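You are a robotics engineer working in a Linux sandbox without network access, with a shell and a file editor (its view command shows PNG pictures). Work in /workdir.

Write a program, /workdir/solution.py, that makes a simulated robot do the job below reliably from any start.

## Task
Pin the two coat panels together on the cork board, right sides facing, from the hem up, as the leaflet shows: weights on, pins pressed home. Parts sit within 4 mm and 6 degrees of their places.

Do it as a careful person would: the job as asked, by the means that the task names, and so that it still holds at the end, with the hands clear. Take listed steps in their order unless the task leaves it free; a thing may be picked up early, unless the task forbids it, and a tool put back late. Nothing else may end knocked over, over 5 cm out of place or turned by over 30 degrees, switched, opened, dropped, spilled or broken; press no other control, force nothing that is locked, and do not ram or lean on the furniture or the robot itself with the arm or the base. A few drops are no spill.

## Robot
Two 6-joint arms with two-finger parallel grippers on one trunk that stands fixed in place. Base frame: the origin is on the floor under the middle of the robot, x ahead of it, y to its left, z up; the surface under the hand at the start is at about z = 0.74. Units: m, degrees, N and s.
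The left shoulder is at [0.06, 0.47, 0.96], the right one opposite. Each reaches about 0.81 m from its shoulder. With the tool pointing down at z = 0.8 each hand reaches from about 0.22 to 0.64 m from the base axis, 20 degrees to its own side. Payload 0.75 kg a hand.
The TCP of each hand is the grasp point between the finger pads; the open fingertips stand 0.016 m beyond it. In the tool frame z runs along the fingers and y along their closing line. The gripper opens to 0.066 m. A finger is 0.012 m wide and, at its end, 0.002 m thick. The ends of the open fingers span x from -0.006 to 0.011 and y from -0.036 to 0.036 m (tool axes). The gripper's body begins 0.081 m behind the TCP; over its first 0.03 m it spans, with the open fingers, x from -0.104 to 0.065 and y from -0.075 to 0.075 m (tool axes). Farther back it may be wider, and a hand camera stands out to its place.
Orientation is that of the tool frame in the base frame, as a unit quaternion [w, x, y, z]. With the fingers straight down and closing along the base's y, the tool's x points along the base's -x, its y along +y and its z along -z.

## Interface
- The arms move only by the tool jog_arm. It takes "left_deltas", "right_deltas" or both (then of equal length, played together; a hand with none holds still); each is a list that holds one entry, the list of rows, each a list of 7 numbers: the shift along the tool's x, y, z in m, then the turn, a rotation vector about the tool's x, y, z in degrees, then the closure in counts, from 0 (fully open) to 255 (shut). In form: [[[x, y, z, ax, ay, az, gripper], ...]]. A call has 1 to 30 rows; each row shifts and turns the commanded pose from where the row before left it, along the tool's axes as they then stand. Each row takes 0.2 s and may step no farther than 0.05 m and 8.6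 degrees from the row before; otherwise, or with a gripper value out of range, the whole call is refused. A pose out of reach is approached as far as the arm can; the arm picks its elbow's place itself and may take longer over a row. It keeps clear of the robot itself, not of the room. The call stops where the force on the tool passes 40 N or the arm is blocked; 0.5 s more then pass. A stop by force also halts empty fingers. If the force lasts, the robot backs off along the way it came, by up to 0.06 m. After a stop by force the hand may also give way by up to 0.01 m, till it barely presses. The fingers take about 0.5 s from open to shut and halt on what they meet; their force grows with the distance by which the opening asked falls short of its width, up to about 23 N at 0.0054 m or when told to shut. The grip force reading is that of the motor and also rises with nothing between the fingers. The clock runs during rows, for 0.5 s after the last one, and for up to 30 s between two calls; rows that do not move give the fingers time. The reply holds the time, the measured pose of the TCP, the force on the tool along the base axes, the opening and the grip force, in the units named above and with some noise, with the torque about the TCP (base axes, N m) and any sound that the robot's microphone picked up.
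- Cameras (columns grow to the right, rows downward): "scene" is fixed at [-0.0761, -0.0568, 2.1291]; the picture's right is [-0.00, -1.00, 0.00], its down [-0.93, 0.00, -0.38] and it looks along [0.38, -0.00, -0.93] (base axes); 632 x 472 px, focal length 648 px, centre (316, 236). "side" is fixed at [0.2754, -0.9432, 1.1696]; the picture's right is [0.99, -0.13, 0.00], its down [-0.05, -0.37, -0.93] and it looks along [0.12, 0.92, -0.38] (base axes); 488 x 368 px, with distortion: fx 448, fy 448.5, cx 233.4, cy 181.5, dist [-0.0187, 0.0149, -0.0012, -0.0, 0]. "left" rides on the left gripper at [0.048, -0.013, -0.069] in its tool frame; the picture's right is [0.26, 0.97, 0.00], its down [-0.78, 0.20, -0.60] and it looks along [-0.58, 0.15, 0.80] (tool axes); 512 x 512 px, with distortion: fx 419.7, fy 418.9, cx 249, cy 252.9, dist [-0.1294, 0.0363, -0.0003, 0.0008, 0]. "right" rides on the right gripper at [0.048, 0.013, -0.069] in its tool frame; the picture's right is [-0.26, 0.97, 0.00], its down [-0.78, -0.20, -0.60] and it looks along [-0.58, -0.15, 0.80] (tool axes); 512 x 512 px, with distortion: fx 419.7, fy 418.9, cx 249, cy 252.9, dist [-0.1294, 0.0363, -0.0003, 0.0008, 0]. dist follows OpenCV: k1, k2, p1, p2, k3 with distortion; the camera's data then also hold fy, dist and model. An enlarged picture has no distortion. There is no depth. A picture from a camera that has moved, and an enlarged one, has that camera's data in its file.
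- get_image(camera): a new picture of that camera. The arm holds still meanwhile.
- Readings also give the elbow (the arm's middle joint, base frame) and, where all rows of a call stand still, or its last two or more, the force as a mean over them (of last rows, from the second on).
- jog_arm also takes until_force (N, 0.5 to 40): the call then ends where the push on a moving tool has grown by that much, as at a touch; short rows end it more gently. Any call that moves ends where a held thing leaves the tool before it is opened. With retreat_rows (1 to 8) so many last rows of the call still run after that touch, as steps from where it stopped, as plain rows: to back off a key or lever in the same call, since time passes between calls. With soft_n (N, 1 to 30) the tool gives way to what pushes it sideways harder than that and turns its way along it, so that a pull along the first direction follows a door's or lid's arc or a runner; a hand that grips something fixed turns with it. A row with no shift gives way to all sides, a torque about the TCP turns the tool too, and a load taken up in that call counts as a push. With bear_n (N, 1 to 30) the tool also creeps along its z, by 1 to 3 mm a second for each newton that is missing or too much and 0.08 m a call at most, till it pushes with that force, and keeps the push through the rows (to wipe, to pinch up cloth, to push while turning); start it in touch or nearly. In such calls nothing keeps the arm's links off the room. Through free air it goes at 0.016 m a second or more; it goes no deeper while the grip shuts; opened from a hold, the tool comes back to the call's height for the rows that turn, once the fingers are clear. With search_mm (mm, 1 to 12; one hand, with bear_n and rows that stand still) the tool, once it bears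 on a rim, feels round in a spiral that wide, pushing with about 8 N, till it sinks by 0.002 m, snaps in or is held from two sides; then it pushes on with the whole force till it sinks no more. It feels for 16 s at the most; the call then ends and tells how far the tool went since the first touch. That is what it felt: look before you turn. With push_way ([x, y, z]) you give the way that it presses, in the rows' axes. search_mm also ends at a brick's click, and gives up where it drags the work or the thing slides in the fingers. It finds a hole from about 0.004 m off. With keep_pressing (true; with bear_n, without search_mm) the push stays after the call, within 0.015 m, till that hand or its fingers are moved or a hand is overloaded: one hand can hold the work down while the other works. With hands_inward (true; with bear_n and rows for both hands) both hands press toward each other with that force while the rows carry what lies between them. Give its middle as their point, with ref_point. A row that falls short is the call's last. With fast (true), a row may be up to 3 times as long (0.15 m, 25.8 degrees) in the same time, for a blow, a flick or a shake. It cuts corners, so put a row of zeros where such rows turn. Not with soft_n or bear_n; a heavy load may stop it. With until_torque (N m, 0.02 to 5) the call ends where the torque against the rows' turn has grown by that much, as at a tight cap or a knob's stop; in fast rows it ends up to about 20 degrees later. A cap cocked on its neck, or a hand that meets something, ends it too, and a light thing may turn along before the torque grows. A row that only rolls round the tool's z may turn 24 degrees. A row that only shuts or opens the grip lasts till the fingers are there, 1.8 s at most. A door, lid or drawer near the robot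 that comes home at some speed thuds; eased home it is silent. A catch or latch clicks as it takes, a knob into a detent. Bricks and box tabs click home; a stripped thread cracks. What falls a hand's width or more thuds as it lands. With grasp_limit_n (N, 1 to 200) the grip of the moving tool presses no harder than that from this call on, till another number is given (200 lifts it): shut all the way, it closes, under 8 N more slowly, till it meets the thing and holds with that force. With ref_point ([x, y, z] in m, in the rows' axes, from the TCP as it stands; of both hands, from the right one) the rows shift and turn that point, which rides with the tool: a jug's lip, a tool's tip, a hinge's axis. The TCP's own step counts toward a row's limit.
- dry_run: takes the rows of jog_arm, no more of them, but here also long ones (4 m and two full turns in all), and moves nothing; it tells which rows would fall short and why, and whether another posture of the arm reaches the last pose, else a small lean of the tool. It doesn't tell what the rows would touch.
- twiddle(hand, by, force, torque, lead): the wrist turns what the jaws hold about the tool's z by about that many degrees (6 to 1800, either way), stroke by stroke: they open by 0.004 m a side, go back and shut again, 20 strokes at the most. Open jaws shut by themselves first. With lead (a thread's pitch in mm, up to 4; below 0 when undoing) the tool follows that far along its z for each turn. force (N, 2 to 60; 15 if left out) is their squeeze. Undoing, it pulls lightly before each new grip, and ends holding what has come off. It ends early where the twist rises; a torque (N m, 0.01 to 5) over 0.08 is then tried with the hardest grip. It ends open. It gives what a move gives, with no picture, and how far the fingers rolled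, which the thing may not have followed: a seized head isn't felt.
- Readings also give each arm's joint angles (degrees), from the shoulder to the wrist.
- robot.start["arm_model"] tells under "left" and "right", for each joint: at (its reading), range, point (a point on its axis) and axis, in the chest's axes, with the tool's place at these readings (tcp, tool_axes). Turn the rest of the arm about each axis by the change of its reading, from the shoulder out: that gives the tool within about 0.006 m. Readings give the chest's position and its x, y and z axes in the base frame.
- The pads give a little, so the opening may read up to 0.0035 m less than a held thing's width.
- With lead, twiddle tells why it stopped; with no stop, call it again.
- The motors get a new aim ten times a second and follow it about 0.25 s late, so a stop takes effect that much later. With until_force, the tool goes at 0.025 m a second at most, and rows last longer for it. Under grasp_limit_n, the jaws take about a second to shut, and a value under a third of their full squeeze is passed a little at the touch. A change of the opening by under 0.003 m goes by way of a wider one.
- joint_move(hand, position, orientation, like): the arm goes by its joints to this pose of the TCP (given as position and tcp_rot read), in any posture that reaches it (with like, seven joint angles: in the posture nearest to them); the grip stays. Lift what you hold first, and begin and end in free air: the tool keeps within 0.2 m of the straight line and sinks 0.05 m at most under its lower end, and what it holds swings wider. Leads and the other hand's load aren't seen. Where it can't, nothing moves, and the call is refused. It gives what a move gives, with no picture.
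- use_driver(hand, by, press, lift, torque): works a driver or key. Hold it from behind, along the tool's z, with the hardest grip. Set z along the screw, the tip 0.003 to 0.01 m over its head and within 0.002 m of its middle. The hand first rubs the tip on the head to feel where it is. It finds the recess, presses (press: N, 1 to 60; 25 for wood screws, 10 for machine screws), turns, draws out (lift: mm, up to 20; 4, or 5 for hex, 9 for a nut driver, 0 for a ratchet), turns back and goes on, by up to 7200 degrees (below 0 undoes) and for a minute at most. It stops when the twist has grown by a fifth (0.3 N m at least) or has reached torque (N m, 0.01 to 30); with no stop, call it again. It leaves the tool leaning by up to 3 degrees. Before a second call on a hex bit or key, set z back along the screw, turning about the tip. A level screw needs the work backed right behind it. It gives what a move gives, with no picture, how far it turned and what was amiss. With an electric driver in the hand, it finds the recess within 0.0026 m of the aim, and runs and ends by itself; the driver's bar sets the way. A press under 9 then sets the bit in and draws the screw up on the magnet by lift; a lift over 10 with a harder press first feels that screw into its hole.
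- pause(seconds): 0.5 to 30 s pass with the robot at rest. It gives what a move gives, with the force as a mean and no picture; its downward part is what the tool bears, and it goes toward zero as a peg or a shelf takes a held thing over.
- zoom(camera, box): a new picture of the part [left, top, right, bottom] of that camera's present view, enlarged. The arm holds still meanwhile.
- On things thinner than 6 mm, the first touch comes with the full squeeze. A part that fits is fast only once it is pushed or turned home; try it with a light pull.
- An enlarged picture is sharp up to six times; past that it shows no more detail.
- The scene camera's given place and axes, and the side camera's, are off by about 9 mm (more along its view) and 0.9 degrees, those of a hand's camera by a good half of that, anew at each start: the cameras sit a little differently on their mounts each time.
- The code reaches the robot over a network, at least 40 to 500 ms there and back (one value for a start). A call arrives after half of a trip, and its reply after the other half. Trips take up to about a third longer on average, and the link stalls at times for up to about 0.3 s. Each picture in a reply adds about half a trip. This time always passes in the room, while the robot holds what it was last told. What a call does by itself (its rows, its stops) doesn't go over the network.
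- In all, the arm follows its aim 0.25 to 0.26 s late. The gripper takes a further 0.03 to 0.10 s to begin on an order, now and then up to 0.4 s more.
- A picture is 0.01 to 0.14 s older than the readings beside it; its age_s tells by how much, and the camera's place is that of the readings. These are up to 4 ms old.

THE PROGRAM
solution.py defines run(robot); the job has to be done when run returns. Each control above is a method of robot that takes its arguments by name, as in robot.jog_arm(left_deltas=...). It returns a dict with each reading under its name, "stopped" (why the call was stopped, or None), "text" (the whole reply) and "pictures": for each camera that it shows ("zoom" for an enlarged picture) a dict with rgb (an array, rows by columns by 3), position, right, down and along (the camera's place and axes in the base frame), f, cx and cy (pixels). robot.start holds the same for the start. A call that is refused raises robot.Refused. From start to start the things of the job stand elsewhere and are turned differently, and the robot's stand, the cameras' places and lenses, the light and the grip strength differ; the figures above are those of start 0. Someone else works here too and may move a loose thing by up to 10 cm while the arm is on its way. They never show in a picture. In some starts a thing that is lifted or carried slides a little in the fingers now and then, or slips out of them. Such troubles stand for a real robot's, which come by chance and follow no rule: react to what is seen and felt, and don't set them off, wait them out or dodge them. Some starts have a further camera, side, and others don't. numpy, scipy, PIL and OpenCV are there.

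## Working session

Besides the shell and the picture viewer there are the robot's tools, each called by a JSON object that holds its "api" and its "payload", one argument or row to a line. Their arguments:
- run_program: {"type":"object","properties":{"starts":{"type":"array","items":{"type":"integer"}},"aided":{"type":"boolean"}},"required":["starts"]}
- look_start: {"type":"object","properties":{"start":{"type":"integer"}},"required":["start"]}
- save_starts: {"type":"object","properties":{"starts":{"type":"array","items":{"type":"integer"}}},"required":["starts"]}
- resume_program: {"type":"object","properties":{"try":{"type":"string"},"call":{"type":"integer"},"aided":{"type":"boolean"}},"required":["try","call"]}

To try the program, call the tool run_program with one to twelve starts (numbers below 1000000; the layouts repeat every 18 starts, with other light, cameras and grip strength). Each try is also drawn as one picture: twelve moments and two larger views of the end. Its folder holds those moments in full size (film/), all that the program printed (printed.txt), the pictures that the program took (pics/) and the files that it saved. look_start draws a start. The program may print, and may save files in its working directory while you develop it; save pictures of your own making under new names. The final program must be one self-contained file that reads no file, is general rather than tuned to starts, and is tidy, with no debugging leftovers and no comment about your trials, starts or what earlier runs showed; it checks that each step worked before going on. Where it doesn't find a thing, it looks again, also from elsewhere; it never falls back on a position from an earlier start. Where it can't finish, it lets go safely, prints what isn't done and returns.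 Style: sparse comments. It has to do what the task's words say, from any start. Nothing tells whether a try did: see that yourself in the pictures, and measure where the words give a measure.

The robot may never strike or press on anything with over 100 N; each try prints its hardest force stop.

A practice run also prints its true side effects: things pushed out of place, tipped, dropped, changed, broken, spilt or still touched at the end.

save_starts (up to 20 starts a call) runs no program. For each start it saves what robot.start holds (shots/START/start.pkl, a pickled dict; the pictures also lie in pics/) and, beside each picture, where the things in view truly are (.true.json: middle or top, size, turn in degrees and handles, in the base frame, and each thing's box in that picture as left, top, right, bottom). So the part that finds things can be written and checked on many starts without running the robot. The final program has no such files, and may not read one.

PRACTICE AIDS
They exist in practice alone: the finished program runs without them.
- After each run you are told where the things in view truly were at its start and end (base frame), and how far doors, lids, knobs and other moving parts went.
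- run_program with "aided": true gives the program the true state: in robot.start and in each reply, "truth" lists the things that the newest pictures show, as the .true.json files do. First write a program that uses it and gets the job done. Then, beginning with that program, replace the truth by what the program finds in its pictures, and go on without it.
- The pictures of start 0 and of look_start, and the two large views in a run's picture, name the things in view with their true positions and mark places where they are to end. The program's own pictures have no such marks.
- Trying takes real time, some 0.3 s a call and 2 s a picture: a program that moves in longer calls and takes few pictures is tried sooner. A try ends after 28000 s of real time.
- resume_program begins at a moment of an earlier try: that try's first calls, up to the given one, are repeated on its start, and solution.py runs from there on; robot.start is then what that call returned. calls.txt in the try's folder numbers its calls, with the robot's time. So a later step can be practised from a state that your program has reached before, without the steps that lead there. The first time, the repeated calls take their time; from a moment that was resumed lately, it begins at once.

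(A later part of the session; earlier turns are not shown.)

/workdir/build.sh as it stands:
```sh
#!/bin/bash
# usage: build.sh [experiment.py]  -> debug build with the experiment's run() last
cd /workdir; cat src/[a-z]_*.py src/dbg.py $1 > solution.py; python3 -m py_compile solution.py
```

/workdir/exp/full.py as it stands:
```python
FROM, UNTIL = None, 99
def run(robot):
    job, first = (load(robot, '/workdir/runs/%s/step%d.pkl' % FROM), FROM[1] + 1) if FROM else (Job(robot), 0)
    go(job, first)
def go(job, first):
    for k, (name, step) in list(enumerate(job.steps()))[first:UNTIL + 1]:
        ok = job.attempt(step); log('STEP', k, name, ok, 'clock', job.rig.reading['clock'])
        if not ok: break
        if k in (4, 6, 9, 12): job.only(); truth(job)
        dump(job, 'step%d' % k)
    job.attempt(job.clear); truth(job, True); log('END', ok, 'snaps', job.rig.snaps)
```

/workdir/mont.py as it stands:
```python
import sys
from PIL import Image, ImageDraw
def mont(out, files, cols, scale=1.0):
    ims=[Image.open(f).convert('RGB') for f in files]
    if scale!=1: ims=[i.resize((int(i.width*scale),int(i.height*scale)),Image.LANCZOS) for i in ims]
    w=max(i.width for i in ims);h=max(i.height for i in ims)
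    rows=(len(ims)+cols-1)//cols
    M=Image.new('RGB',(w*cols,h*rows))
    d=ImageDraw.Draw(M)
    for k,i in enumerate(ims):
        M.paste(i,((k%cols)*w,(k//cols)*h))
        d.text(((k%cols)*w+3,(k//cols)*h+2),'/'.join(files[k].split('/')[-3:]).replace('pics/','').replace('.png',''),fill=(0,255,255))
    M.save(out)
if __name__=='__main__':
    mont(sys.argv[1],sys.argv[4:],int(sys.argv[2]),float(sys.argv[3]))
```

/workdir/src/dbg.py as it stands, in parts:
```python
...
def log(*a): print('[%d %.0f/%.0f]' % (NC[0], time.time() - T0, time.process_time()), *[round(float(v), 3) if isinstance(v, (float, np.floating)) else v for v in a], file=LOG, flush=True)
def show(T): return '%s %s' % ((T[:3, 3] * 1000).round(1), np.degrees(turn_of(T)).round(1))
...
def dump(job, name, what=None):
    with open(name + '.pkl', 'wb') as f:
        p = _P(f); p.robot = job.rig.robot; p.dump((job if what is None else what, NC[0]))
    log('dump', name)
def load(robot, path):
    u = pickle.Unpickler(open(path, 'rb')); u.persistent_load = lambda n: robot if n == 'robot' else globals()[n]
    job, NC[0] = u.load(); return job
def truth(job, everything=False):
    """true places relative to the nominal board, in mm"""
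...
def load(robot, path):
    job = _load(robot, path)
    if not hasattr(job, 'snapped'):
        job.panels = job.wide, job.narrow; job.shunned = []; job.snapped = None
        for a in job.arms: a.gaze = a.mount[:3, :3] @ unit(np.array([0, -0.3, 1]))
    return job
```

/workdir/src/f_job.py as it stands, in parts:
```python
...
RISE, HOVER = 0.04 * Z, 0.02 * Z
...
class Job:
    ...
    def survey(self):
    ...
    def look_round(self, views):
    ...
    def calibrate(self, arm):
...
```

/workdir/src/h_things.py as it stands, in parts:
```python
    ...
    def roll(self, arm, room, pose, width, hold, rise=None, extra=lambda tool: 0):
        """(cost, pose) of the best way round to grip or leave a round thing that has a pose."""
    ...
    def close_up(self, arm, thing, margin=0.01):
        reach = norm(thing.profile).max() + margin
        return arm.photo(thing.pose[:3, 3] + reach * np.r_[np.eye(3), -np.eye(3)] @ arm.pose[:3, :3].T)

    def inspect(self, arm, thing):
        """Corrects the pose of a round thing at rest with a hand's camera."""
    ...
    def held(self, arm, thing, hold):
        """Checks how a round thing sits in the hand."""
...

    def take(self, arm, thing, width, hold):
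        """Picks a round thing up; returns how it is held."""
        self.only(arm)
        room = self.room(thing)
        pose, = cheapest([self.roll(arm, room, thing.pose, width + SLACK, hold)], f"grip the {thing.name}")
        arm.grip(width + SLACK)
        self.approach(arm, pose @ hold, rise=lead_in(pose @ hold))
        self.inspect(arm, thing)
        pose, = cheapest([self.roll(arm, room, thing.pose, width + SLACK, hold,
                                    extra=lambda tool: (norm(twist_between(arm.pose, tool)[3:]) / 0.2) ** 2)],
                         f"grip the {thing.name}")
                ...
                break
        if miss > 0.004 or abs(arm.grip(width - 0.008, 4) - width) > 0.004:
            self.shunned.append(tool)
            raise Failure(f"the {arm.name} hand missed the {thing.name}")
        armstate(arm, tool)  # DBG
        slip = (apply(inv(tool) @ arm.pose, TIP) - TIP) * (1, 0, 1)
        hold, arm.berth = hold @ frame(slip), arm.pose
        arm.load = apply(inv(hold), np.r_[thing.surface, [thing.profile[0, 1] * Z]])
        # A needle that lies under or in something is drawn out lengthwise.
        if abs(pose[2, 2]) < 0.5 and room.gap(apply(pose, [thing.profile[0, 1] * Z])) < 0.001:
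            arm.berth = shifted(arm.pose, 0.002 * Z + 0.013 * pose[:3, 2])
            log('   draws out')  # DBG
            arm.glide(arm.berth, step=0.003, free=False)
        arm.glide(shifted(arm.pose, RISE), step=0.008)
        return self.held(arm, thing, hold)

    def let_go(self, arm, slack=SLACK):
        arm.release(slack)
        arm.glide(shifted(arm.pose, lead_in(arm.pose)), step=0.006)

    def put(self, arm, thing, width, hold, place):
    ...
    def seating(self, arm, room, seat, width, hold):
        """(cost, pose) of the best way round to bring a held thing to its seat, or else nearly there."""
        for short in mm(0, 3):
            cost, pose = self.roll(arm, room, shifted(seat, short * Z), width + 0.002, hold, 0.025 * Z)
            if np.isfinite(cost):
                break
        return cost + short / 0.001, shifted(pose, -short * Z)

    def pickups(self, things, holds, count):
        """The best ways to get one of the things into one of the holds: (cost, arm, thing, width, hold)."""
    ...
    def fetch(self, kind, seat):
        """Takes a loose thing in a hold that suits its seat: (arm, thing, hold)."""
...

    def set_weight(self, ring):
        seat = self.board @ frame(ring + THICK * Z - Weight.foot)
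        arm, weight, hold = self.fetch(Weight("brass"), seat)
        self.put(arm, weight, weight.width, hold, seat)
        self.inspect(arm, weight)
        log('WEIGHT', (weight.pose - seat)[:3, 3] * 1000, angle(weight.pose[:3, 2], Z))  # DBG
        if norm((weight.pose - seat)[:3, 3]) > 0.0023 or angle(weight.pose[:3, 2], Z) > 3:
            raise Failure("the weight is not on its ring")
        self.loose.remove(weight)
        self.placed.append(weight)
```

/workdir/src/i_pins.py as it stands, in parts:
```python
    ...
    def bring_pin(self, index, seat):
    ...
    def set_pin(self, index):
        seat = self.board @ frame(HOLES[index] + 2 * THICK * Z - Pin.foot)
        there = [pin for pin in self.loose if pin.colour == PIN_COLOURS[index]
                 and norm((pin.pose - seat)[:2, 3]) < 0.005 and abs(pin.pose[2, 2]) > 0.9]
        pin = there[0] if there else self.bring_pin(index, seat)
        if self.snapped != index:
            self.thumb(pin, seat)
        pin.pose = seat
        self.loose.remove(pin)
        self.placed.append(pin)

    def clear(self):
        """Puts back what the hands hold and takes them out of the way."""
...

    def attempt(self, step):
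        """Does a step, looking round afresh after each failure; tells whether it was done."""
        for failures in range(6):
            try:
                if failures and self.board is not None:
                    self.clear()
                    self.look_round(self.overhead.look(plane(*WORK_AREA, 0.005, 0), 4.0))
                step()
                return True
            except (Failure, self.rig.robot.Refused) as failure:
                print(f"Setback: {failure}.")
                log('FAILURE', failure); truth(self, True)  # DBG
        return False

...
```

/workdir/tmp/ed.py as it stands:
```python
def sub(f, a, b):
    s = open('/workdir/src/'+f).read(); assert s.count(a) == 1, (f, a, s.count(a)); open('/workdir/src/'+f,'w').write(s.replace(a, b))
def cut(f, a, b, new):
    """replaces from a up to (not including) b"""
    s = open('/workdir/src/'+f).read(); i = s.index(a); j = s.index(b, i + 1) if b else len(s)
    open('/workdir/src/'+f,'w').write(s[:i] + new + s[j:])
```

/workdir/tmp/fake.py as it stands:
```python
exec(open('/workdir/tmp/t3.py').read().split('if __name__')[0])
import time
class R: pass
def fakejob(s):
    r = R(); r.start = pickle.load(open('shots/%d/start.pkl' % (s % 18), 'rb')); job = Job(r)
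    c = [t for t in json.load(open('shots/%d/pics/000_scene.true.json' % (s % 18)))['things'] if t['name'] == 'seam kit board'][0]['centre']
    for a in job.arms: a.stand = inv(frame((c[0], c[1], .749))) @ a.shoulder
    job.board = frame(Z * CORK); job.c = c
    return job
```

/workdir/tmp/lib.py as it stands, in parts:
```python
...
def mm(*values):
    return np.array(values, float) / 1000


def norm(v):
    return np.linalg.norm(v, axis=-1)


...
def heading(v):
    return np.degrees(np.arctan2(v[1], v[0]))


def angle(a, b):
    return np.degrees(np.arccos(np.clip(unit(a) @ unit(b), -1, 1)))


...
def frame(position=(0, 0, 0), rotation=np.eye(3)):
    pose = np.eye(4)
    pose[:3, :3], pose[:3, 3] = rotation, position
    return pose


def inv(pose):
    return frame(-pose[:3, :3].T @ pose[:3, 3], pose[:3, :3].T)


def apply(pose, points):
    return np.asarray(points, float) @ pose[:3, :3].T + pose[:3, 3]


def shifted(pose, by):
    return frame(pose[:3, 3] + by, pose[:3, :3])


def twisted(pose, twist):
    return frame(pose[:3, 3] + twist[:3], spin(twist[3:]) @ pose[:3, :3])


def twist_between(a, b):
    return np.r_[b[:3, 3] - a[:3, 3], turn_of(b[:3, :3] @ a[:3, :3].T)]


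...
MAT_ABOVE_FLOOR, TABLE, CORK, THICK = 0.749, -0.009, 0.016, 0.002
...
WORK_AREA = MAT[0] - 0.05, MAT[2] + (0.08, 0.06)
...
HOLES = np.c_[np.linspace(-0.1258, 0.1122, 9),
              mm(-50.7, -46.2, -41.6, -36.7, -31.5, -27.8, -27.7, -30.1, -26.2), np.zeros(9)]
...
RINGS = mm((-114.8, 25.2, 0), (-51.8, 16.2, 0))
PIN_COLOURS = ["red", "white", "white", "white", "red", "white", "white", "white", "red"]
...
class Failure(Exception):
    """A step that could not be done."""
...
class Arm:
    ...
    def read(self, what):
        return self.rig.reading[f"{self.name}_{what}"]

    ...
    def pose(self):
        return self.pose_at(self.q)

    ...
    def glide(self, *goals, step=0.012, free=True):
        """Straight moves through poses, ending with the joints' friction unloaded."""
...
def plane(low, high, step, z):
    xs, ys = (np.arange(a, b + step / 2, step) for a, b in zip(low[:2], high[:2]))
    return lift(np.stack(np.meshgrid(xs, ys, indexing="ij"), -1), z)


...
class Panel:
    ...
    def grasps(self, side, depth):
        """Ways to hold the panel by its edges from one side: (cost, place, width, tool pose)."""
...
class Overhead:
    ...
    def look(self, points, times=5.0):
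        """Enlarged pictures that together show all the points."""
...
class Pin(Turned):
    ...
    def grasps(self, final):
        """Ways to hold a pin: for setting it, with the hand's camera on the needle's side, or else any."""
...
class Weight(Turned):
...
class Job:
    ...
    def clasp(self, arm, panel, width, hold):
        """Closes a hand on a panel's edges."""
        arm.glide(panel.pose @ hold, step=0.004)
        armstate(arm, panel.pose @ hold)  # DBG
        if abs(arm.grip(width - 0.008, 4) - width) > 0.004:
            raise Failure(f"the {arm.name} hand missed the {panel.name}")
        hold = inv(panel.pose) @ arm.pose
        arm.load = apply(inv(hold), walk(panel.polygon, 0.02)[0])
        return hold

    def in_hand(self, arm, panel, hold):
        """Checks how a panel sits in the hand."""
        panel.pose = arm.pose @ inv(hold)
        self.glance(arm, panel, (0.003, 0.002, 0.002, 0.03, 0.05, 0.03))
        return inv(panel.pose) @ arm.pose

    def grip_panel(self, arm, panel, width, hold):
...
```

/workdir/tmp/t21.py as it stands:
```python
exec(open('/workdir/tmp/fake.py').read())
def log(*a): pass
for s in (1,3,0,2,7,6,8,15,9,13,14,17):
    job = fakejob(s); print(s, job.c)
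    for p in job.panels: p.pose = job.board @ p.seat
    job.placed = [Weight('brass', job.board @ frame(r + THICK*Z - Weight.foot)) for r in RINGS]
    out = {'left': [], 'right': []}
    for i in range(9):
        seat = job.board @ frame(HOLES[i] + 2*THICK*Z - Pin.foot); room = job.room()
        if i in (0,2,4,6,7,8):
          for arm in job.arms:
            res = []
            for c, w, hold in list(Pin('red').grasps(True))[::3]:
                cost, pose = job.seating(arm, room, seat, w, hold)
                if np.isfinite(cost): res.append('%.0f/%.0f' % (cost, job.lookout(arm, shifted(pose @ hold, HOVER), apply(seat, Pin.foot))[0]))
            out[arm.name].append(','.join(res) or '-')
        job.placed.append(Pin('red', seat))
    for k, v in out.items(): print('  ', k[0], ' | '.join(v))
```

```bash
cd /workdir && python3 - <<'E'
exec(open('/workdir/tmp/ed.py').read())
sub('h_things.py', '''            cost, pose = self.roll(arm, room, shifted(seat, short * Z), width + 0.002, hold, 0.025 * Z)
''', '''            cost, pose = self.roll(arm, room, shifted(seat, short * Z), width + 0.002, hold, 0.025 * Z,
                                   lambda tool: (heading(tool[:3, 2] + 0.01 * X) / 80) ** 6)
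''')
E
sed -i 's/for s in (1,3,0,2,7,6,8,15,9,13,14,17)/for s in (0,15)/; s/if i in (0,2,4,6,7,8)/if i in (0,1,2,3,4,6)/' tmp/t21.py
sed -i "s|res.append('%.0f/%.0f' % (cost, |res.append('%.0f:%.0f/%.0f' % (heading((pose@hold)[:3,2]), cost, |" tmp/t21.py; python3 tmp/t21.py
```

```text
0 [0.44, -0.04, 0.752]
   l -54:0/3,-66:0/3,-62:2/2,-62:3/2 | -51:0/3,-43:0/2,-39:1/2,-39:1/2 | -52:0/3,-0:1/2 | -58:0/3,-70:1/3,-118:12/2,-118:12/2 | -47:0/3,-55:0/2,-85:3/3,-85:2/2 | -51:0/3,-51:0/2,-51:0/2,-51:0/2
   r 56:0/2,56:0/2,68:1/2,68:1/2 | -51:0/3,58:0/2,62:0/2,62:0/2 | 6:0/2,59:0/2,59:0/2,59:0/2 | 4:0/3,4:1/3,61:0/2,61:0/2 | -43:0/4,2:1/2,63:0/2,63:0/2 | 51:0/2,13:1/2,51:0/2,51:0/2
15 [0.44, -0.09, 0.752]
   l -47:0/3,-59:0/3,-63:2/2,-63:2/2 | -45:0/3,-49:0/2,-41:5/2,-41:3/2 | -46:0/3,-82:2/3 | -56:0/3,-68:1/3 | -46:0/3,-54:0/2,-88:2/2,-88:2/2 | -54:1/2,-54:0/2,-54:0/2
   r 52:0/3,52:0/2,68:1/2,68:1/2 | -40:0/3,-40:0/3,62:0/2,62:0/2 | -43:0/3,59:0/2,59:0/2,59:0/2 | -60:1/5,61:1/2,61:0/2,61:0/2 | -47:0/4,-62:0/5,63:0/2,63:0/2 | -51:0/5,-51:0/5,51:0/2,51:0/2
```

```bash
cd /workdir && python3 - <<'E'
exec(open('/workdir/tmp/ed.py').read())
cut('h_things.py', '    def set_weight', None, '''    def standing(self, kind, seat, within):
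        """A loose thing of this kind that stands upright at a seat, if there is one."""
        return next((thing for thing in self.loose if thing.name == kind.name and abs(thing.pose[2, 2]) > 0.98
                     and norm((thing.pose - seat)[:2, 3]) < within), None)

    def set_weight(self, ring, tolerance):
        kind, seat = Weight("brass"), self.board @ frame(ring + THICK * Z - Weight.foot)
        if not self.standing(kind, seat, tolerance):
            arm, weight, hold = self.fetch(kind, seat)
            self.put(arm, weight, weight.width, hold, seat)
            self.inspect(arm, weight)
        if not (weight := self.standing(kind, seat, tolerance)):
            raise Failure("the weight is not on its ring")
        log('WEIGHT', (weight.pose - seat)[:3, 3] * 1000, angle(weight.pose[:3, 2], Z))  # DBG
        self.loose.remove(weight)
        self.placed.append(weight)
''')
cut('i_pins.py', "        there = [pin for", "        if self.snapped != index", '''        pin = self.standing(Pin(PIN_COLOURS[index]), seat, 0.005) or self.bring_pin(index, seat)
''')
cut('i_pins.py', "    def attempt", "def run", '''    def review(self):
        """Finds the weights afresh."""
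        self.placed = [thing for thing in self.placed if isinstance(thing, Pin)]
        self.recover()

    def recover(self):
        self.clear()
        self.look_round(self.overhead.look(plane(*WORK_AREA, 0.005, 0), 4.0))

    def attempt(self, step):
        """Does a step, looking round afresh after each failure; tells whether it was done."""
        for failures in range(7):
            try:
                if failures and self.board is not None:
                    self.recover()
                step()
                return True
            except (Failure, self.rig.robot.Refused) as failure:
                print(f"Setback: {failure}.")
                log('FAILURE', failure); truth(self, True)  # DBG
        return False

    def steps(self):
        yield "find the kit", self.survey
        for arm in self.arms:
            yield f"calibrate the {arm.name} arm", partial(self.calibrate, arm)
        for index, panel in enumerate(self.panels):
            yield f"lay the {panel.name}", partial(self.lay_panel, index)
        for index, ring in enumerate(RINGS):
            yield f"set weight {index + 1}", partial(self.set_weight, ring, 0.0022)
        for index in range(len(HOLES)):
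            yield f"set pin {index + 1}", partial(self.set_pin, index)
        yield "look the work over", self.review
        for index, ring in enumerate(RINGS):
            yield f"check weight {index + 1}", partial(self.set_weight, ring, 0.0033)


''')
E
sed -i 's/if k in (4, 6, 9, 12): job.only(); truth(job)/pass/' exp/full.py; ./build.sh exp/full.py
```

```text
(no output)
```

{"api": "run_program", "payload": {
  "starts": [1,3,10,15],
  "aided": true
}}

```text
start 1: the program ran to its end; ended at 877 s after 449 calls; force stops 0; side effects: none; picture: runs/034_start1/film.png
truly, at the start (base frame, m): trial side panel middle [0.543, 0.276, 0.764], turned -90.0 degrees; trial front panel middle [0.543, -0.129, 0.764], turned 90.0 degrees; brass cloth weight middle [0.504, 0.384, 0.765], turned 87.0 degrees; brass cloth weight middle [0.642, 0.473, 0.765], turned -106.0 degrees; push pin middle [0.407, -0.273, 0.768], turned 72.0 degrees; push pin middle [0.464, -0.363, 0.754], turned -92.0 degrees; push pin middle [0.48, -0.253, 0.768], turned -90.0 degrees; push pin middle [0.478, -0.334, 0.754], turned -19.0 degrees; push pin middle [0.53, -0.253, 0.768], turned -90.0 degrees; push pin middle [0.574, -0.368, 0.754], turned 61.0 degrees; push pin middle [0.576, -0.282, 0.769], turned 73.0 degrees; push pin middle [0.655, -0.368, 0.754], turned 104.0 degrees; push pin middle [0.667, -0.263, 0.754], turned -91.0 degrees; pinning board middle [0.54, 0.06, 0.761], turned -90.0 degrees; seam kit board middle [0.54, 0.06, 0.752], turned -90.0 degrees
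truly, at the end (base frame, m): trial side panel middle [0.509, 0.201, 0.766], turned -94.0 degrees; trial front panel middle [0.507, 0.172, 0.768], turned -94.0 degrees; brass cloth weight middle [0.387, 0.292, 0.781], turned 56.0 degrees; brass cloth weight middle [0.45, 0.272, 0.781], turned -153.0 degrees; push pin middle [0.332, -0.136, 0.755], turned 91.0 degrees; push pin middle [0.443, -0.316, 0.746], turned 144.0 degrees; push pin middle [0.407, 0.161, 0.772], turned -57.0 degrees; push pin middle [0.456, -0.185, 0.755], turned -55.0 degrees; push pin middle [0.377, 0.158, 0.772], turned -75.0 degrees; push pin middle [0.494, -0.319, 0.746], turned -81.0 degrees; push pin middle [0.519, -0.147, 0.771], turned 65.0 degrees; push pin middle [0.364, -0.494, 0.746], turned -139.0 degrees; push pin middle [0.612, -0.139, 0.755], turned -99.0 degrees
Setback: the white pin is not where it was.
Setback: the right arm was stopped.
Setback: the white pin slipped.
Setback: the white pin slipped.
Setback: the white pin is not where it was.
Setback: the white pin is not where it was.
Setback: the white pin is not where it was.

start 3: the program ran to its end; ended at 887 s after 467 calls; force stops 0; side effects: none; picture: runs/034_start3/film.png
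truly, at the start (base frame, m): trial side panel middle [0.543, 0.226, 0.764], turned -90.0 degrees; trial front panel middle [0.543, -0.179, 0.764], turned 90.0 degrees; brass cloth weight middle [0.495, 0.41, 0.765], turned -112.0 degrees; brass cloth weight middle [0.568, 0.44, 0.765], turned 150.0 degrees; push pin middle [0.459, -0.273, 0.754], turned -109.0 degrees; push pin middle [0.455, -0.348, 0.768], turned -90.0 degrees; push pin middle [0.505, -0.252, 0.754], turned -113.0 degrees; push pin middle [0.526, -0.361, 0.768], turned -107.0 degrees; push pin middle [0.555, -0.266, 0.754], turned -137.0 degrees; push pin middle [0.555, -0.348, 0.768], turned -90.0 degrees; push pin middle [0.58, -0.303, 0.768], turned -90.0 degrees; push pin middle [0.678, -0.4, 0.754], turned -138.0 degrees; push pin middle [0.598, -0.248, 0.754], turned 92.0 degrees; seam kit board middle [0.54, 0.01, 0.752], turned -90.0 degrees; pinning board middle [0.54, 0.01, 0.761], turned -90.0 degrees
truly, at the end (base frame, m): trial side panel middle [0.531, 0.287, 0.766], turned -92.0 degrees; trial front panel middle [0.529, 0.259, 0.768], turned -92.0 degrees; brass cloth weight middle [0.471, 0.328, 0.783], turned -155.0 degrees; brass cloth weight middle [0.411, 0.334, 0.783], turned 107.0 degrees; push pin middle [0.46, 0.099, 0.755], turned -4.0 degrees; push pin middle [0.427, 0.046, 0.755], turned 8.0 degrees; push pin middle [0.525, 0.184, 0.755], turned 87.0 degrees; push pin middle [0.498, -0.09, 0.768], turned -110.0 degrees; push pin middle [0.4, 0.241, 0.772], turned 147.0 degrees; push pin middle [0.513, -0.046, 0.771], turned -131.0 degrees; push pin middle [0.43, 0.244, 0.772], turned -48.0 degrees; push pin middle [0.776, -0.178, 0.746], turned 75.0 degrees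; push pin middle [0.581, 0.081, 0.755], turned -179.0 degrees
Setback: the white pin slipped.
Setback: the white pin is not where it was.
Setback: the white pin is not where it was.
Setback: the white pin is not where it was.
Setback: the white pin is not where it was.
Setback: the left hand missed the white pin.
Setback: the white pin is not where it was.

start 10: the program ran to its end; ended at 1258 s after 626 calls; force stops 0; side effects: none; picture: runs/034_start10/film.png
truly, at the start (base frame, m): trial side panel middle [0.493, 0.176, 0.764], turned -90.0 degrees; trial front panel middle [0.493, -0.229, 0.764], turned 90.0 degrees; brass cloth weight middle [0.451, 0.377, 0.765], turned 78.0 degrees; brass cloth weight middle [0.575, 0.283, 0.765], turned -176.0 degrees; push pin middle [0.373, -0.312, 0.754], turned -102.0 degrees; push pin middle [0.316, -0.383, 0.754], turned -131.0 degrees; push pin middle [0.434, -0.332, 0.763], turned 180.0 degrees; push pin middle [0.405, -0.472, 0.754], turned 60.0 degrees; push pin middle [0.48, -0.353, 0.768], turned -90.0 degrees; push pin middle [0.492, -0.495, 0.754], turned -1.0 degrees; push pin middle [0.53, -0.353, 0.768], turned -90.0 degrees; push pin middle [0.521, -0.471, 0.755], turned -69.0 degrees; push pin middle [0.602, -0.324, 0.754], turned -108.0 degrees; pinning board middle [0.49, -0.04, 0.761], turned -90.0 degrees; seam kit board middle [0.49, -0.04, 0.752], turned -90.0 degrees
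truly, at the end (base frame, m): trial side panel middle [0.46, -0.052, 0.766], turned -93.0 degrees; trial front panel middle [0.459, -0.08, 0.768], turned -93.0 degrees; brass cloth weight middle [0.407, -0.034, 0.783], turned 38.0 degrees; brass cloth weight middle [0.343, -0.025, 0.783], turned 158.0 degrees; push pin middle [0.342, -0.312, 0.755], turned -104.0 degrees; push pin middle [0.419, -0.088, 0.773], turned 16.0 degrees; push pin middle [0.402, -0.335, 0.76], turned 178.0 degrees; push pin middle [0.359, -0.095, 0.772], turned 129.0 degrees; push pin middle [0.329, -0.098, 0.773], turned -105.0 degrees; push pin middle [0.492, -0.495, 0.754], turned -1.0 degrees; push pin middle [0.389, -0.092, 0.773], turned -53.0 degrees; push pin middle [0.483, -0.478, 0.755], turned -71.0 degrees; push pin middle [0.449, -0.084, 0.773], turned 161.0 degrees
Setback: the white pin slipped.
Setback: the narrow panel is not where it was.
Setback: the cork board is not in sight.
Setback: the right hand missed the wide panel.
Setback: the white pin slipped.
Setback: the white pin slipped.
Setback: the right hand missed the white pin.

start 15: the program ran to its end; ended at 838 s after 443 calls; force stops 0; side effects: none; picture: runs/034_start15/film.png
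truly, at the start (base frame, m): trial side panel middle [0.443, 0.126, 0.764], turned -90.0 degrees; trial front panel middle [0.443, -0.279, 0.764], turned 90.0 degrees; brass cloth weight middle [0.358, 0.28, 0.765], turned 141.0 degrees; brass cloth weight middle [0.54, 0.251, 0.765], turned 17.0 degrees; push pin middle [0.316, -0.347, 0.755], turned 59.0 degrees; push pin middle [0.355, -0.448, 0.768], turned -90.0 degrees; push pin middle [0.38, -0.403, 0.768], turned -90.0 degrees; push pin middle [0.422, -0.479, 0.755], turned 92.0 degrees; push pin middle [0.415, -0.355, 0.755], turned -40.0 degrees; push pin middle [0.455, -0.448, 0.768], turned -90.0 degrees; push pin middle [0.573, -0.405, 0.755], turned 66.0 degrees; push pin middle [0.565, -0.445, 0.755], turned -126.0 degrees; push pin middle [0.68, -0.36, 0.746], turned -1.0 degrees; pinning board middle [0.44, -0.09, 0.761], turned -90.0 degrees; seam kit board middle [0.44, -0.09, 0.752], turned -90.0 degrees
truly, at the end (base frame, m): trial side panel middle [0.443, -0.09, 0.766], turned -90.0 degrees; trial front panel middle [0.443, -0.119, 0.768], turned -90.0 degrees; brass cloth weight middle [0.388, -0.074, 0.783], turned 115.0 degrees; brass cloth weight middle [0.326, -0.066, 0.783], turned -19.0 degrees; push pin middle [0.314, -0.141, 0.772], turned 151.0 degrees; push pin middle [0.355, -0.448, 0.768], turned -90.0 degrees; push pin middle [0.38, -0.403, 0.768], turned -90.0 degrees; push pin middle [0.422, -0.478, 0.755], turned 92.0 degrees; push pin middle [0.414, -0.355, 0.755], turned -40.0 degrees; push pin middle [0.344, -0.137, 0.772], turned -164.0 degrees; push pin middle [0.573, -0.404, 0.755], turned 66.0 degrees; push pin middle [0.566, -0.444, 0.755], turned -126.0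 degrees; push pin middle [0.68, -0.36, 0.746], turned -1.0 degrees
Setback: the weight is not on its ring.
Setback: the white pin is not where it was.
Setback: the white pin is not where it was.
Setback: the white pin is not where it was.
Setback: the white pin is not where it was.
Setback: the white pin is not where it was.
Setback: the white pin is not where it was.
Setback: the white pin is not where it was.
Setback: the white pin is not where it was.
Setback: the white pin is not where it was.
```

```bash
cd /workdir; ./S 034 "FAILURE|STOPPED|END|draws"; 
```

```text
== 034_start1
[255 1123/69] FAILURE the white pin is not where it was
[285 1231/92] STOPPED joint_move stopped (right hand): the arm was blocked; the commanded pose is now the me
[286 1241/92] STOPPED jog_arm stopped in row 5 (right hand): the arm was blocked; the commanded pose is n
[286 1241/92] FAILURE the right arm was stopped
[293 1285/92] STOPPED joint_move stopped (right hand): the held thing left the tool; the commanded pose is n
[325 1397/114] STOPPED joint_move stopped (right hand): the held thing left the tool; the commanded pose is n
[334 1411/115] FAILURE the white pin slipped
[363 1523/141] STOPPED joint_move stopped (right hand): the held thing left the tool; the commanded pose is n
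[372 1541/142] FAILURE the white pin slipped
[394 1594/165] FAILURE the white pin is not where it was
[416 1649/186] FAILURE the white pin is not where it was
[438 1704/209] FAILURE the white pin is not where it was
[445 1713/209] END False snaps 2
0:14@39 1:34@84 2:54@120 3:95@213 4:128@297 5:145@346 6:163@410 7:201@680 8:248@1107 9:439@1705
[445 1713/209] TRUTH side [-31 141 14] -4/0 front [-33 112 16] -4/0 b[-153 232 29]/0 b[-90 212 29]/0 p[-208 -196 3]/90 p[-97 -376 -6]/90 p[-133 101 20]/0 p[-84 -245 3]/90 p[-37 149 20]/0 p[-46 -379 -6]/90 p[-21 -207 19]/2 p[-176 -554 -6]/90 p[72 -199 3]/90
== 034_start10
[432 1906/117] draws out
[436 1950/118] STOPPED jog_arm stopped in row 1 (right hand): the held thing left the tool; the commanded 
[445 1966/120] FAILURE the white pin slipped
[470 2054/138] STOPPED jog_arm stopped in row 6 (right hand): the held thing left the tool; the commanded 
[473 2061/139] FAILURE the narrow panel is not where it was
[492 2102/153] FAILURE the cork board is not in sight
[514 2145/168] FAILURE the right hand missed the wide panel
[562 2322/198] draws out
[564 2341/198] STOPPED jog_arm stopped in row 9 (right hand): the held thing left the tool; the commanded 
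[565 2342/198] FAILURE the white pin slipped
[585 2398/227] draws out
[587 2416/227] STOPPED jog_arm stopped in row 10 (right hand): the held thing left the tool; the commanded
[588 2417/228] FAILURE the white pin slipped
[609 2478/258] STOPPED jog_arm stopped in row 3 (right hand): the held thing left the tool; the commanded 
[609 2478/258] FAILURE the right hand missed the white pin
[616 2492/258] END False snaps 5
0:13@42 1:33@84 2:53@122 3:87@198 4:217@853 5:236@890 6:254@936 7:288@1090 8:323@1236 9:354@1364 10:389@1692 11:422@1875 12:610@2480
[616 2492/258] TRUTH side [-30 -12 14] -3/0 front [-31 -40 16] -3/0 b[-31 -10 31]/0 b[-32 -10 31]/0 p[-148 -272 3]/90 p[-5 -6 21]/0 p[-88 -295 8]/90 p[-5 -4 20]/0 p[-35 -7 21]/0 p[2 -455 2]/180 p[-5 -6 21]/0 p[-7 -438 3]/90 p[-4 -7 21]/0
== 034_start15
[176 482/54] FAILURE the weight is not on its ring
[262 886/93] FAILURE the white pin is not where it was
[279 937/118] FAILURE the white pin is not where it was
[330 1146/146] FAILURE the white pin is not where it was
[347 1195/170] FAILURE the white pin is not where it was
[365 1245/194] FAILURE the white pin is not where it was
[382 1296/220] FAILURE the white pin is not where it was
[399 1340/243] FAILURE the white pin is not where it was
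[416 1398/270] FAILURE the white pin is not where it was
[433 1447/294] FAILURE the white pin is not where it was
[438 1454/294] END False snaps 2
0:11@30 1:31@77 2:51@110 3:85@174 4:159@421 5:204@598 6:222@656 7:255@870 8:323@1128 9:434@1448
[438 1454/294] TRUTH side [3 0 14] 0/0 front [3 -29 16] 0/0 b[0 0 31]/0 b[1 -1 31]/0 p[0 0 20]/0 p[-85 -358 16]/0 p[-60 -313 16]/0 p[-18 -388 3]/90 p[-26 -265 3]/90 p[0 -1 20]/0 p[133 -314 3]/90 p[126 -354 3]/90 p[240 -270 -6]/90
== 034_start3
[306 1140/86] STOPPED joint_move stopped (right hand): the held thing left the tool; the commanded pose is n
[314 1155/87] FAILURE the white pin slipped
[335 1203/107] FAILURE the white pin is not where it was
[358 1256/130] FAILURE the white pin is not where it was
[381 1315/158] FAILURE the white pin is not where it was
[404 1380/186] FAILURE the white pin is not where it was
[432 1463/210] FAILURE the left hand missed the white pin
[456 1544/229] FAILURE the white pin is not where it was
[463 1551/229] END False snaps 2
0:15@38 1:36@79 2:57@114 3:90@181 4:191@618 5:207@666 6:225@734 7:258@885 8:290@1059 9:457@1545
[463 1551/229] TRUTH side [-9 277 14] -2/0 front [-11 249 16] -2/0 b[-69 318 31]/0 b[-129 324 31]/0 p[-14 131 3]/90 p[-17 82 3]/90 p[-15 174 3]/90 p[24 -58 16]/0 p[-140 231 20]/0 p[10 -19 19]/90 p[-110 234 20]/0 p[236 -188 -6]/90 p[-12 99 3]/90
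```

View /workdir/runs/034_start3/film.png

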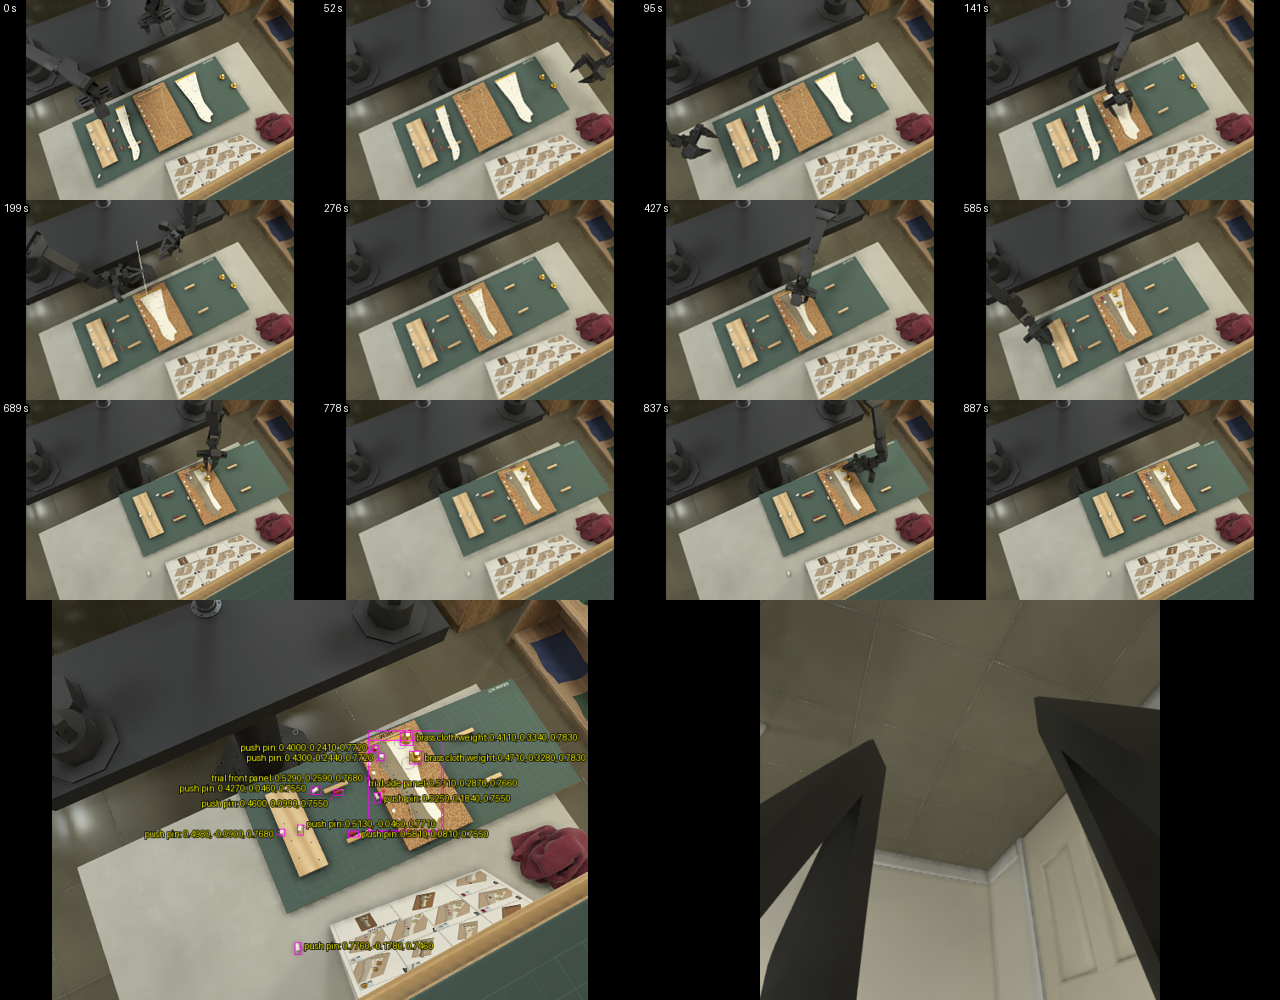

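```bash
cd /workdir && cat > R <<'E'
#!/bin/bash
# R run from to [exclude regex]
awk -F'[][ ]' -v a=$2 -v b=$3 '$2>=a && $2<=b' /workdir/runs/$1/log.txt | grep -vE "\] +(${4:-fix|cheapest|seen|board|dump})" | tr -s ' ' | sed -E 's/^\[([0-9]+) [0-9\/]+\]/\1/; s/\[ /[/g; s/ \]/]/g' | cut -c1-${W:-170}
E
chmod +x R; ./R 034_start3 290 314; echo; ./R 034_start1 248 256;  ./R 034_start1 268 293 "fix|cheapest|seen|board|dump|shown"; echo; ./R 034_start15 256 263; ./R 034_start15 323 331;
```

```text
290 PIN 2 [0.6 0.61 -1.18] [-1.2 -1.57]
290 shown white pin 0.525 1.0 106 [-97. -46.1 27.8] [1.6 -1.2 0.1] [-0.02 -0.03 1.]
290 STEP 8 set pin 2 True clock 565.4
294 narrow panel 0.741 [-0.3 0.2 0.] [0. -0. 0.1]
294 wide panel 0.99 [-0.3 0.6 0.] [0. 0. -0.]
294 fetch right white pin 0.757 tilt 54.0 h -0.562
297 inspect white pin [-14.79 -370.62 23.99] now [1.73 -2.12 0.03] 2.704
297 shown white pin 0.645 1.0 106 [-13.1 -372.7 24.] [-1.2 1. 0.] [0.02 0.02 1.]
298 r miss [-0.2 0. 0.7] 0.2 F [-2 0 0] o 17.9
299 r miss [-0.5 1.6 -0.6] 0.3 F [-2 0 -1] o 17.9
300 r miss [0.9 -1.1 -0.5] 0.1 F [0 0 -2] o 17.9
301 r miss [0.5 -0.8 -0.8] 0.2 F [2 0 1] o 9.9
303 shown white pin 0.444 0.976 109 [-28. -375.3 24.5] [-0.5 6.3 17.2] [0.11 0.03 0.99]
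303 held [0.1 0.8 -0.] [0.6 -0.1 -0.] 0.01
306 STOPPED joint_move stopped (right hand): the held thing left the tool; the commanded pose is n
306 at [40.14 31.69 99.65 -50.09 -15.22 44.31] to [41.35 31.65 98.26 -50.68 -15.61 44.14] [3.9, 3.0, -1.0]
314 hole 0.0 [0. 0. 0.]
314 hole 0.0 [0. 0. 0.]
314 sight [-4. 0. 5.4] [-2.3 -4.6 -0.] point [1.49 -2.28 17.42] axis [-4.72 -2.8]
314 FAILURE the white pin slipped

248 PIN 2 [0.08 0.16 -1.39] [-0.9 -0.83]
248 shown white pin 0.571 0.881 96 [-96.5 -46.1 27.6] [0.8 -0.9 0.] [-0.02 -0.01 1.]
248 STEP 8 set pin 2 True clock 505.0
252 narrow panel 0.917 [-0.2 -0.3 -0.] [-0. 0. 0.]
252 wide panel 0.949 [0.5 0. -0.] [-0. 0. -0.1]
252 fetch right white pin 0.857 tilt 44.0 h -0.332
255 inspect white pin [36.15 -341.35 24.01] now [-0.36 -1.17 -0.01] 5.572
255 shown white pin 0.475 0.5 107 [35.8 -342.5 24.] [-0.3 1.1 0.] [0.02 0.01 1.]
255 FAILURE the white pin is not where it was
256 TRUTH side [2 1 14] 0/0 front [2 -28 16] 0/0 b[1 -1 31]/0 b[1 0 31]/0 p[-149 -333 3]/90 p[-76 -423 2]/90 p[-1 0 20]/0 p[-62 -394 2]/90 p[-1 0 20]/1 p[34 -428 2]/90 p[
272 narrow panel 0.935 [-0.3 -0.3 -0.] [-0. 0. 0.1]
272 wide panel 0.954 [0.1 0.8 -0.] [-0. 0. 0.]
272 loose r[-154 -333 5] r[132 -323 6] w[-81 -422 6] w[120 -426 6] w[-64 -399 6] w[38 -430 6] w[36 -345 24]^
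274 narrow panel 0.92 [-0.2 -0.3 -0.] [-0. 0. 0.]
274 wide panel 0.939 [0.5 0. -0.] [-0. 0. -0.1]
274 fetch right white pin 0.787 tilt 44.0 h -0.332
277 inspect white pin [36.09 -345.37 24.] now [0.08 0.29 0.01] 2.061
278 r miss [-0.1 0.3 0.9] 0.2 F [-1 0 0] o 17.4
279 r miss [1. -0.8 0.7] 0.2 F [0 0 1] o 17.4
280 r miss [0.5 0.6 0.9] 0.1 F [1 0 -1] o 17.4
281 r miss [1.4 0.1 1.5] 0.5 F [3 1 1] o 9.8
283 held [-0.1 1.2 -0.8] [1.3 -2.8 -0.] 0.01
285 STOPPED joint_move stopped (right hand): the arm was blocked; the commanded pose is now the me
285 at [19.68 33.06 106.11 -1. 5.12 -1.9] to [19.58 25.03 104.66 2.08 4.53 -5.08] [3.0, 1.4, -3.0]
286 STOPPED jog_arm stopped in row 5 (right hand): the arm was blocked; the commanded pose is n
286 FAILURE the right arm was stopped
287 TRUTH side [-6 -2 14] -1/0 front [-6 -31 16] -1/0 b[-6 -2 31]/0 b[-6 -2 31]/0 p[-163 -334 3]/90 p[-91 -424 3]/90 p[-9 -2 20]/0 p[-76 -396 3]/90 p[-9 -1 20]/1 p[19 -43
293 STOPPED joint_move stopped (right hand): the held thing left the tool; the commanded pose is n
293 at [19.91 25.48 105.61 -12.98 2.77 11.12] to [19.72 22.3 105.65 -14.32 0.35 11.71] [0.7, -0.3, 1.0]

259 narrow panel 0.902 [-0.3 -0.3 0.] [-0. 0. 0.]
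259 wide panel 1.0 [-0.1 -0.3 0.] [0. 0. 0.1]
259 fetch right white pin 0.529 tilt 49.0 h -0.473
262 inspect white pin [-59.95 -313.22 24.] now [-0.73 0.07 -0.02] 4.853
262 shown white pin 0.504 0.476 106 [-60.7 -313.2 24.] [0.5 -4.5 0.] [-0.08 -0.01 1.]
262 FAILURE the white pin is not where it was
263 TRUTH side [3 0 14] 0/0 front [3 -29 16] 0/0 b[0 0 31]/0 b[1 -1 31]/0 p[0 0 20]/0 p[-85 -358 16]/0 p[-60 -313 16]/0 p[-18 -388 3]/90 p[-26 -265 3]/90 p[15 -358 16]/0 
323 PIN 2 [-0.23 -0.55 -0.79] [-1.37 -2.15]
323 shown white pin 0.506 0.929 109 [-96.2 -47.2 28.2] [2.2 -1.4 -0.] [-0.02 -0.04 1.]
323 STEP 8 set pin 2 True clock 599.0
327 narrow panel 0.894 [-0.3 -0.3 0.] [-0. 0. 0.1]
327 wide panel 1.0 [-0.1 -0.3 0.] [0. 0. 0.1]
327 fetch right white pin 0.649 tilt 49.0 h -0.473
330 inspect white pin [-60.04 -313.12 24.] now [0.25 1.11 -0.01] 0.72
330 shown white pin 0.545 0.405 106 [-59.8 -312. 24.] [-1.3 -1.1 0.] [-0.02 0.02 1.]
330 FAILURE the white pin is not where it was
331 TRUTH side [3 0 14] 0/0 front [3 -29 16] 0/0 b[0 0 31]/0 b[1 -1 31]/0 p[0 0 20]/0 p[-85 -358 16]/0 p[-60 -313 16]/0 p[-18 -388 3]/90 p[-26 -265 3]/90 p[0 -1 20]/0 p[1
```

```bash
cd /workdir && cat > tmp/t22.py <<'E'
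import json, numpy as np
for s in range(18):
    T = json.load(open('shots/%d/pics/000_scene.true.json' % s))['things']
    c = np.array([t for t in T if t['name'] == 'seam kit board'][0]['centre'])
    out = []
    for t in T:
        if 'pin' == t['name'][-3:]:
            p = (np.array(t['centre']) - c) * 1000
            if p[2] > 4 or (-150 < p[0] < 130 and -395 < p[1] < -276): out.append('(%.0f %.0f %.0f)y%.0f/t%.0f' % (*p, t['yaw'], t.get('tilt', -1)))
    print(s, sum('pin' == t['name'][-3:] for t in T), ' '.join(out))
E
python3 tmp/t22.py; ls runs/034_start3/pics | sed -n '/^29[0-9]\|^30[0-9]/p' | xargs; python3 mont.py tmp/m.png 4 0.6 runs/034_start3/k297_take.png runs/034_start3/k303_held.png runs/034_start1/k255_take.png runs/034_start1/k283_held.png runs/034_start15/k262_take.png runs/034_start15/k330_take.png runs/034_start10/k42?_take.png runs/034_start10/k43?_held.png
```

```text
0 9 (-110 -313 16)y-90/t0 (-143 -368 2)y-176/t90 (-25 -284 2)y121/t90
1 9 (-133 -333 16)y72/t10 (-60 -313 16)y-90/t0 (-62 -394 2)y-19/t90 (-10 -313 16)y-90/t0 (36 -342 17)y73/t6 (127 -323 2)y-91/t90
2 9 (-14 -286 2)y-99/t90 (77 -391 2)y-147/t90 (124 -322 2)y-144/t90
3 9 (-81 -283 2)y-109/t90 (-85 -358 16)y-90/t0 (-14 -371 16)y-107/t4 (15 -358 16)y-90/t0 (40 -313 16)y-90/t0
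4 9 (-140 -297 3)y174/t90 (-73 -279 3)y-115/t90 (117 -327 2)y2/t90
5 9 (-47 -287 2)y-108/t90 (-10 -313 16)y-90/t0 (94 -298 17)y117/t0
6 9 (-138 -332 3)y-5/t90 (-60 -313 16)y-90/t0 (-37 -392 2)y0/t90 (-10 -313 16)y-90/t0 (15 -358 16)y-90/t0 (40 -313 16)y-90/t0
7 9 (-10 -312 16)y-90/t0 (40 -312 16)y-90/t0 (127 -320 2)y90/t90
8 9 (-85 -281 2)y-98/t90
9 9 (-25 -392 3)y-54/t90 (-38 -280 3)y61/t90 (15 -358 16)y-90/t0 (40 -313 16)y-90/t0 (46 -388 3)y115/t90
10 9 (-56 -292 11)y180/t90 (-10 -313 16)y-90/t0 (40 -313 16)y-90/t0 (112 -284 2)y-108/t90
11 9 (-35 -358 16)y-90/t0 (-13 -385 2)y63/t90 (52 -281 2)y121/t90
12 9 (-138 -299 2)y5/t90 (-51 -284 2)y-89/t90 (-14 -340 17)y-116/t0 (15 -358 16)y-90/t0
13 9 (-148 -335 2)y-90/t90 (-60 -313 16)y-90/t0 (-78 -389 3)y-120/t90 (-19 -283 2)y-87/t90 (40 -313 16)y-90/t0 (126 -287 2)y-140/t90
14 9 (-147 -340 2)y90/t90 (-60 -313 16)y-90/t0 (31 -385 2)y-58/t90 (37 -294 16)y-79/t3 (75 -283 2)y119/t90
15 9 (-85 -358 16)y-90/t0 (-60 -313 16)y-90/t0 (-18 -389 3)y92/t90 (15 -358 16)y-90/t0 (125 -355 3)y-126/t90
16 9 (-60 -313 16)y-90/t0 (-10 -313 16)y-90/t0 (26 -382 2)y-66/t90 (19 -308 17)y116/t0 (126 -343 2)y-173/t90
17 9 (-139 -299 2)y-26/t90 (-63 -279 2)y-16/t90 (-14 -333 16)y17/t6 (40 -313 16)y-90/t0
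290_zoom.json 290_zoom.png 302_zoom.json 302_zoom.png 305_zoom.json 305_zoom.png 306_zoom.json 306_zoom.png 309_zoom.json 309_zoom.png
```

View /workdir/tmp/m.png

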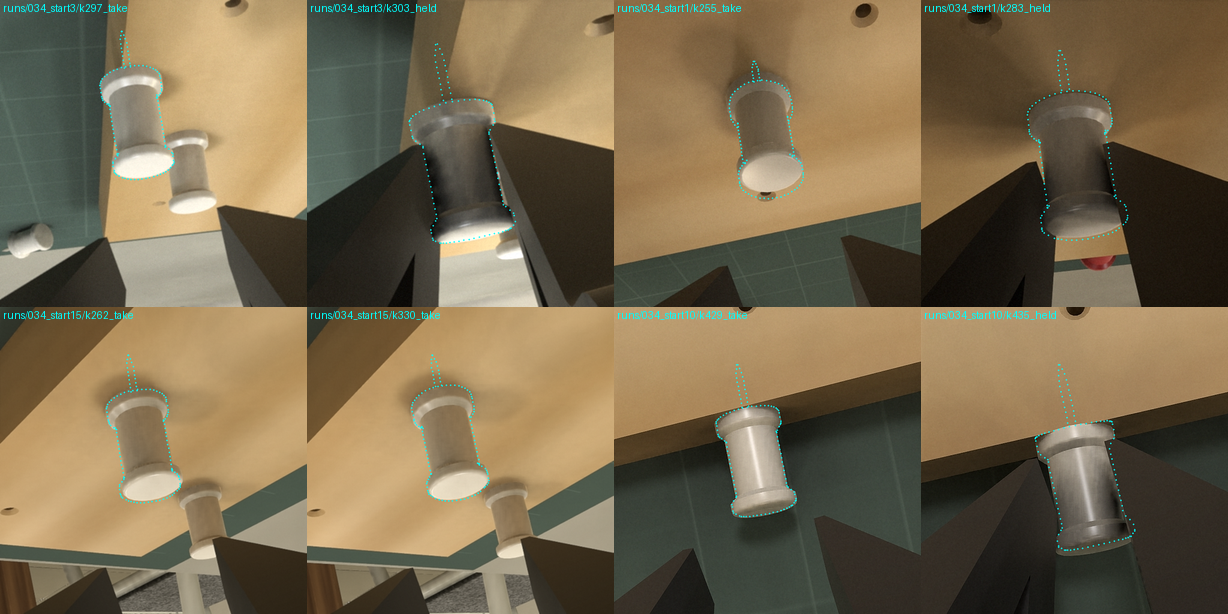

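```bash
cd /workdir && python3 - <<'E'
exec(open('/workdir/tmp/ed.py').read())
s = open('src/h_things.py').read()
sub('h_things.py', '''    def take(self, arm, thing, width, hold):
        """Picks a round thing up; returns how it is held."""
''', '''    def seize(self, arm, thing, width, hold):
        """Closes a hand on a round thing; returns how it is held."""
''')
cut('h_things.py', "        # A needle that lies under", "    def let_go", '''        return hold

    def take(self, arm, thing, width, hold):
        hold = self.seize(arm, thing, width, hold)
        arm.glide(shifted(arm.pose, RISE), step=0.008)
        return self.held(arm, thing, hold)

''')
E
cat > exp/wedge.py <<'E'
WEDGED = mm((36,-342),(-14,-371),(94,-298),(-56,-290),(-14,-340),(37,-294),(19,-308),(-14,-333))
def wedged(job):
    return min((t for t in job.loose if isinstance(t, Pin)), key=lambda t: norm((WEDGED - t.pose[:2, 3]) * (3, 1)).min())
def run(robot):
    job = Job(robot); job.survey()
    for a in job.arms: job.calibrate(a)
    dump(job, 'step2')
    pin, arm = wedged(job), job.right
    holds = [(c, arm, w, h) for c, w, h in pin.grasps(True)]
    _, arm, pin, width, hold = job.pickups([pin], holds, 1)[0]
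    Pin.likeness = lambda s, rgb: np.ones(rgb.shape[:-1], bool)
    hold = job.seize(arm, pin, width, hold); dump(job, 'gripped'); dump(job, 'hold', hold)
    T = arm.pose; P = T @ inv(hold); up = P[:3, 2]; foot = apply(P, pin.foot)
    log('pin', show(P), 'tool z', T[:3, 2], 'q', arm.q)
    def state(n):
        Q = arm.pose @ inv(hold); log('  ', n, (Q - P)[:3, 3] * 1000, np.degrees(twist_between(P, Q)[3:]), arm.read('force'), arm.opening * 1000)
        return (Q - P)[:3, 3] @ up > 0.011
    for d in mm(4, 8, 12, 16, 22):
        arm.glide(shifted(T, d * up), step=0.003, free=False)
        if state('pull %g' % d): return
    for name, tw in (('rot x', np.r_[0, 0, 0, .2, 0, 0]), ('shift y', np.r_[0, .006, 0, 0, 0, 0]), ('rot y', np.r_[0, 0, 0, 0, .2, 0]), ('rot z', np.r_[0, 0, 0, 0, 0, .3])):
        for k in range(3):
            arm.glide(*[shifted(twisted(frame(foot), s * tw) @ inv(frame(foot)) @ T, .014 * up) for s in (1, -1, 0)], step=0.006, free=False)
            if state(name): return
        job.close_up(arm, pin)
E
./build.sh exp/wedge.py
```

```text
(no output)
```

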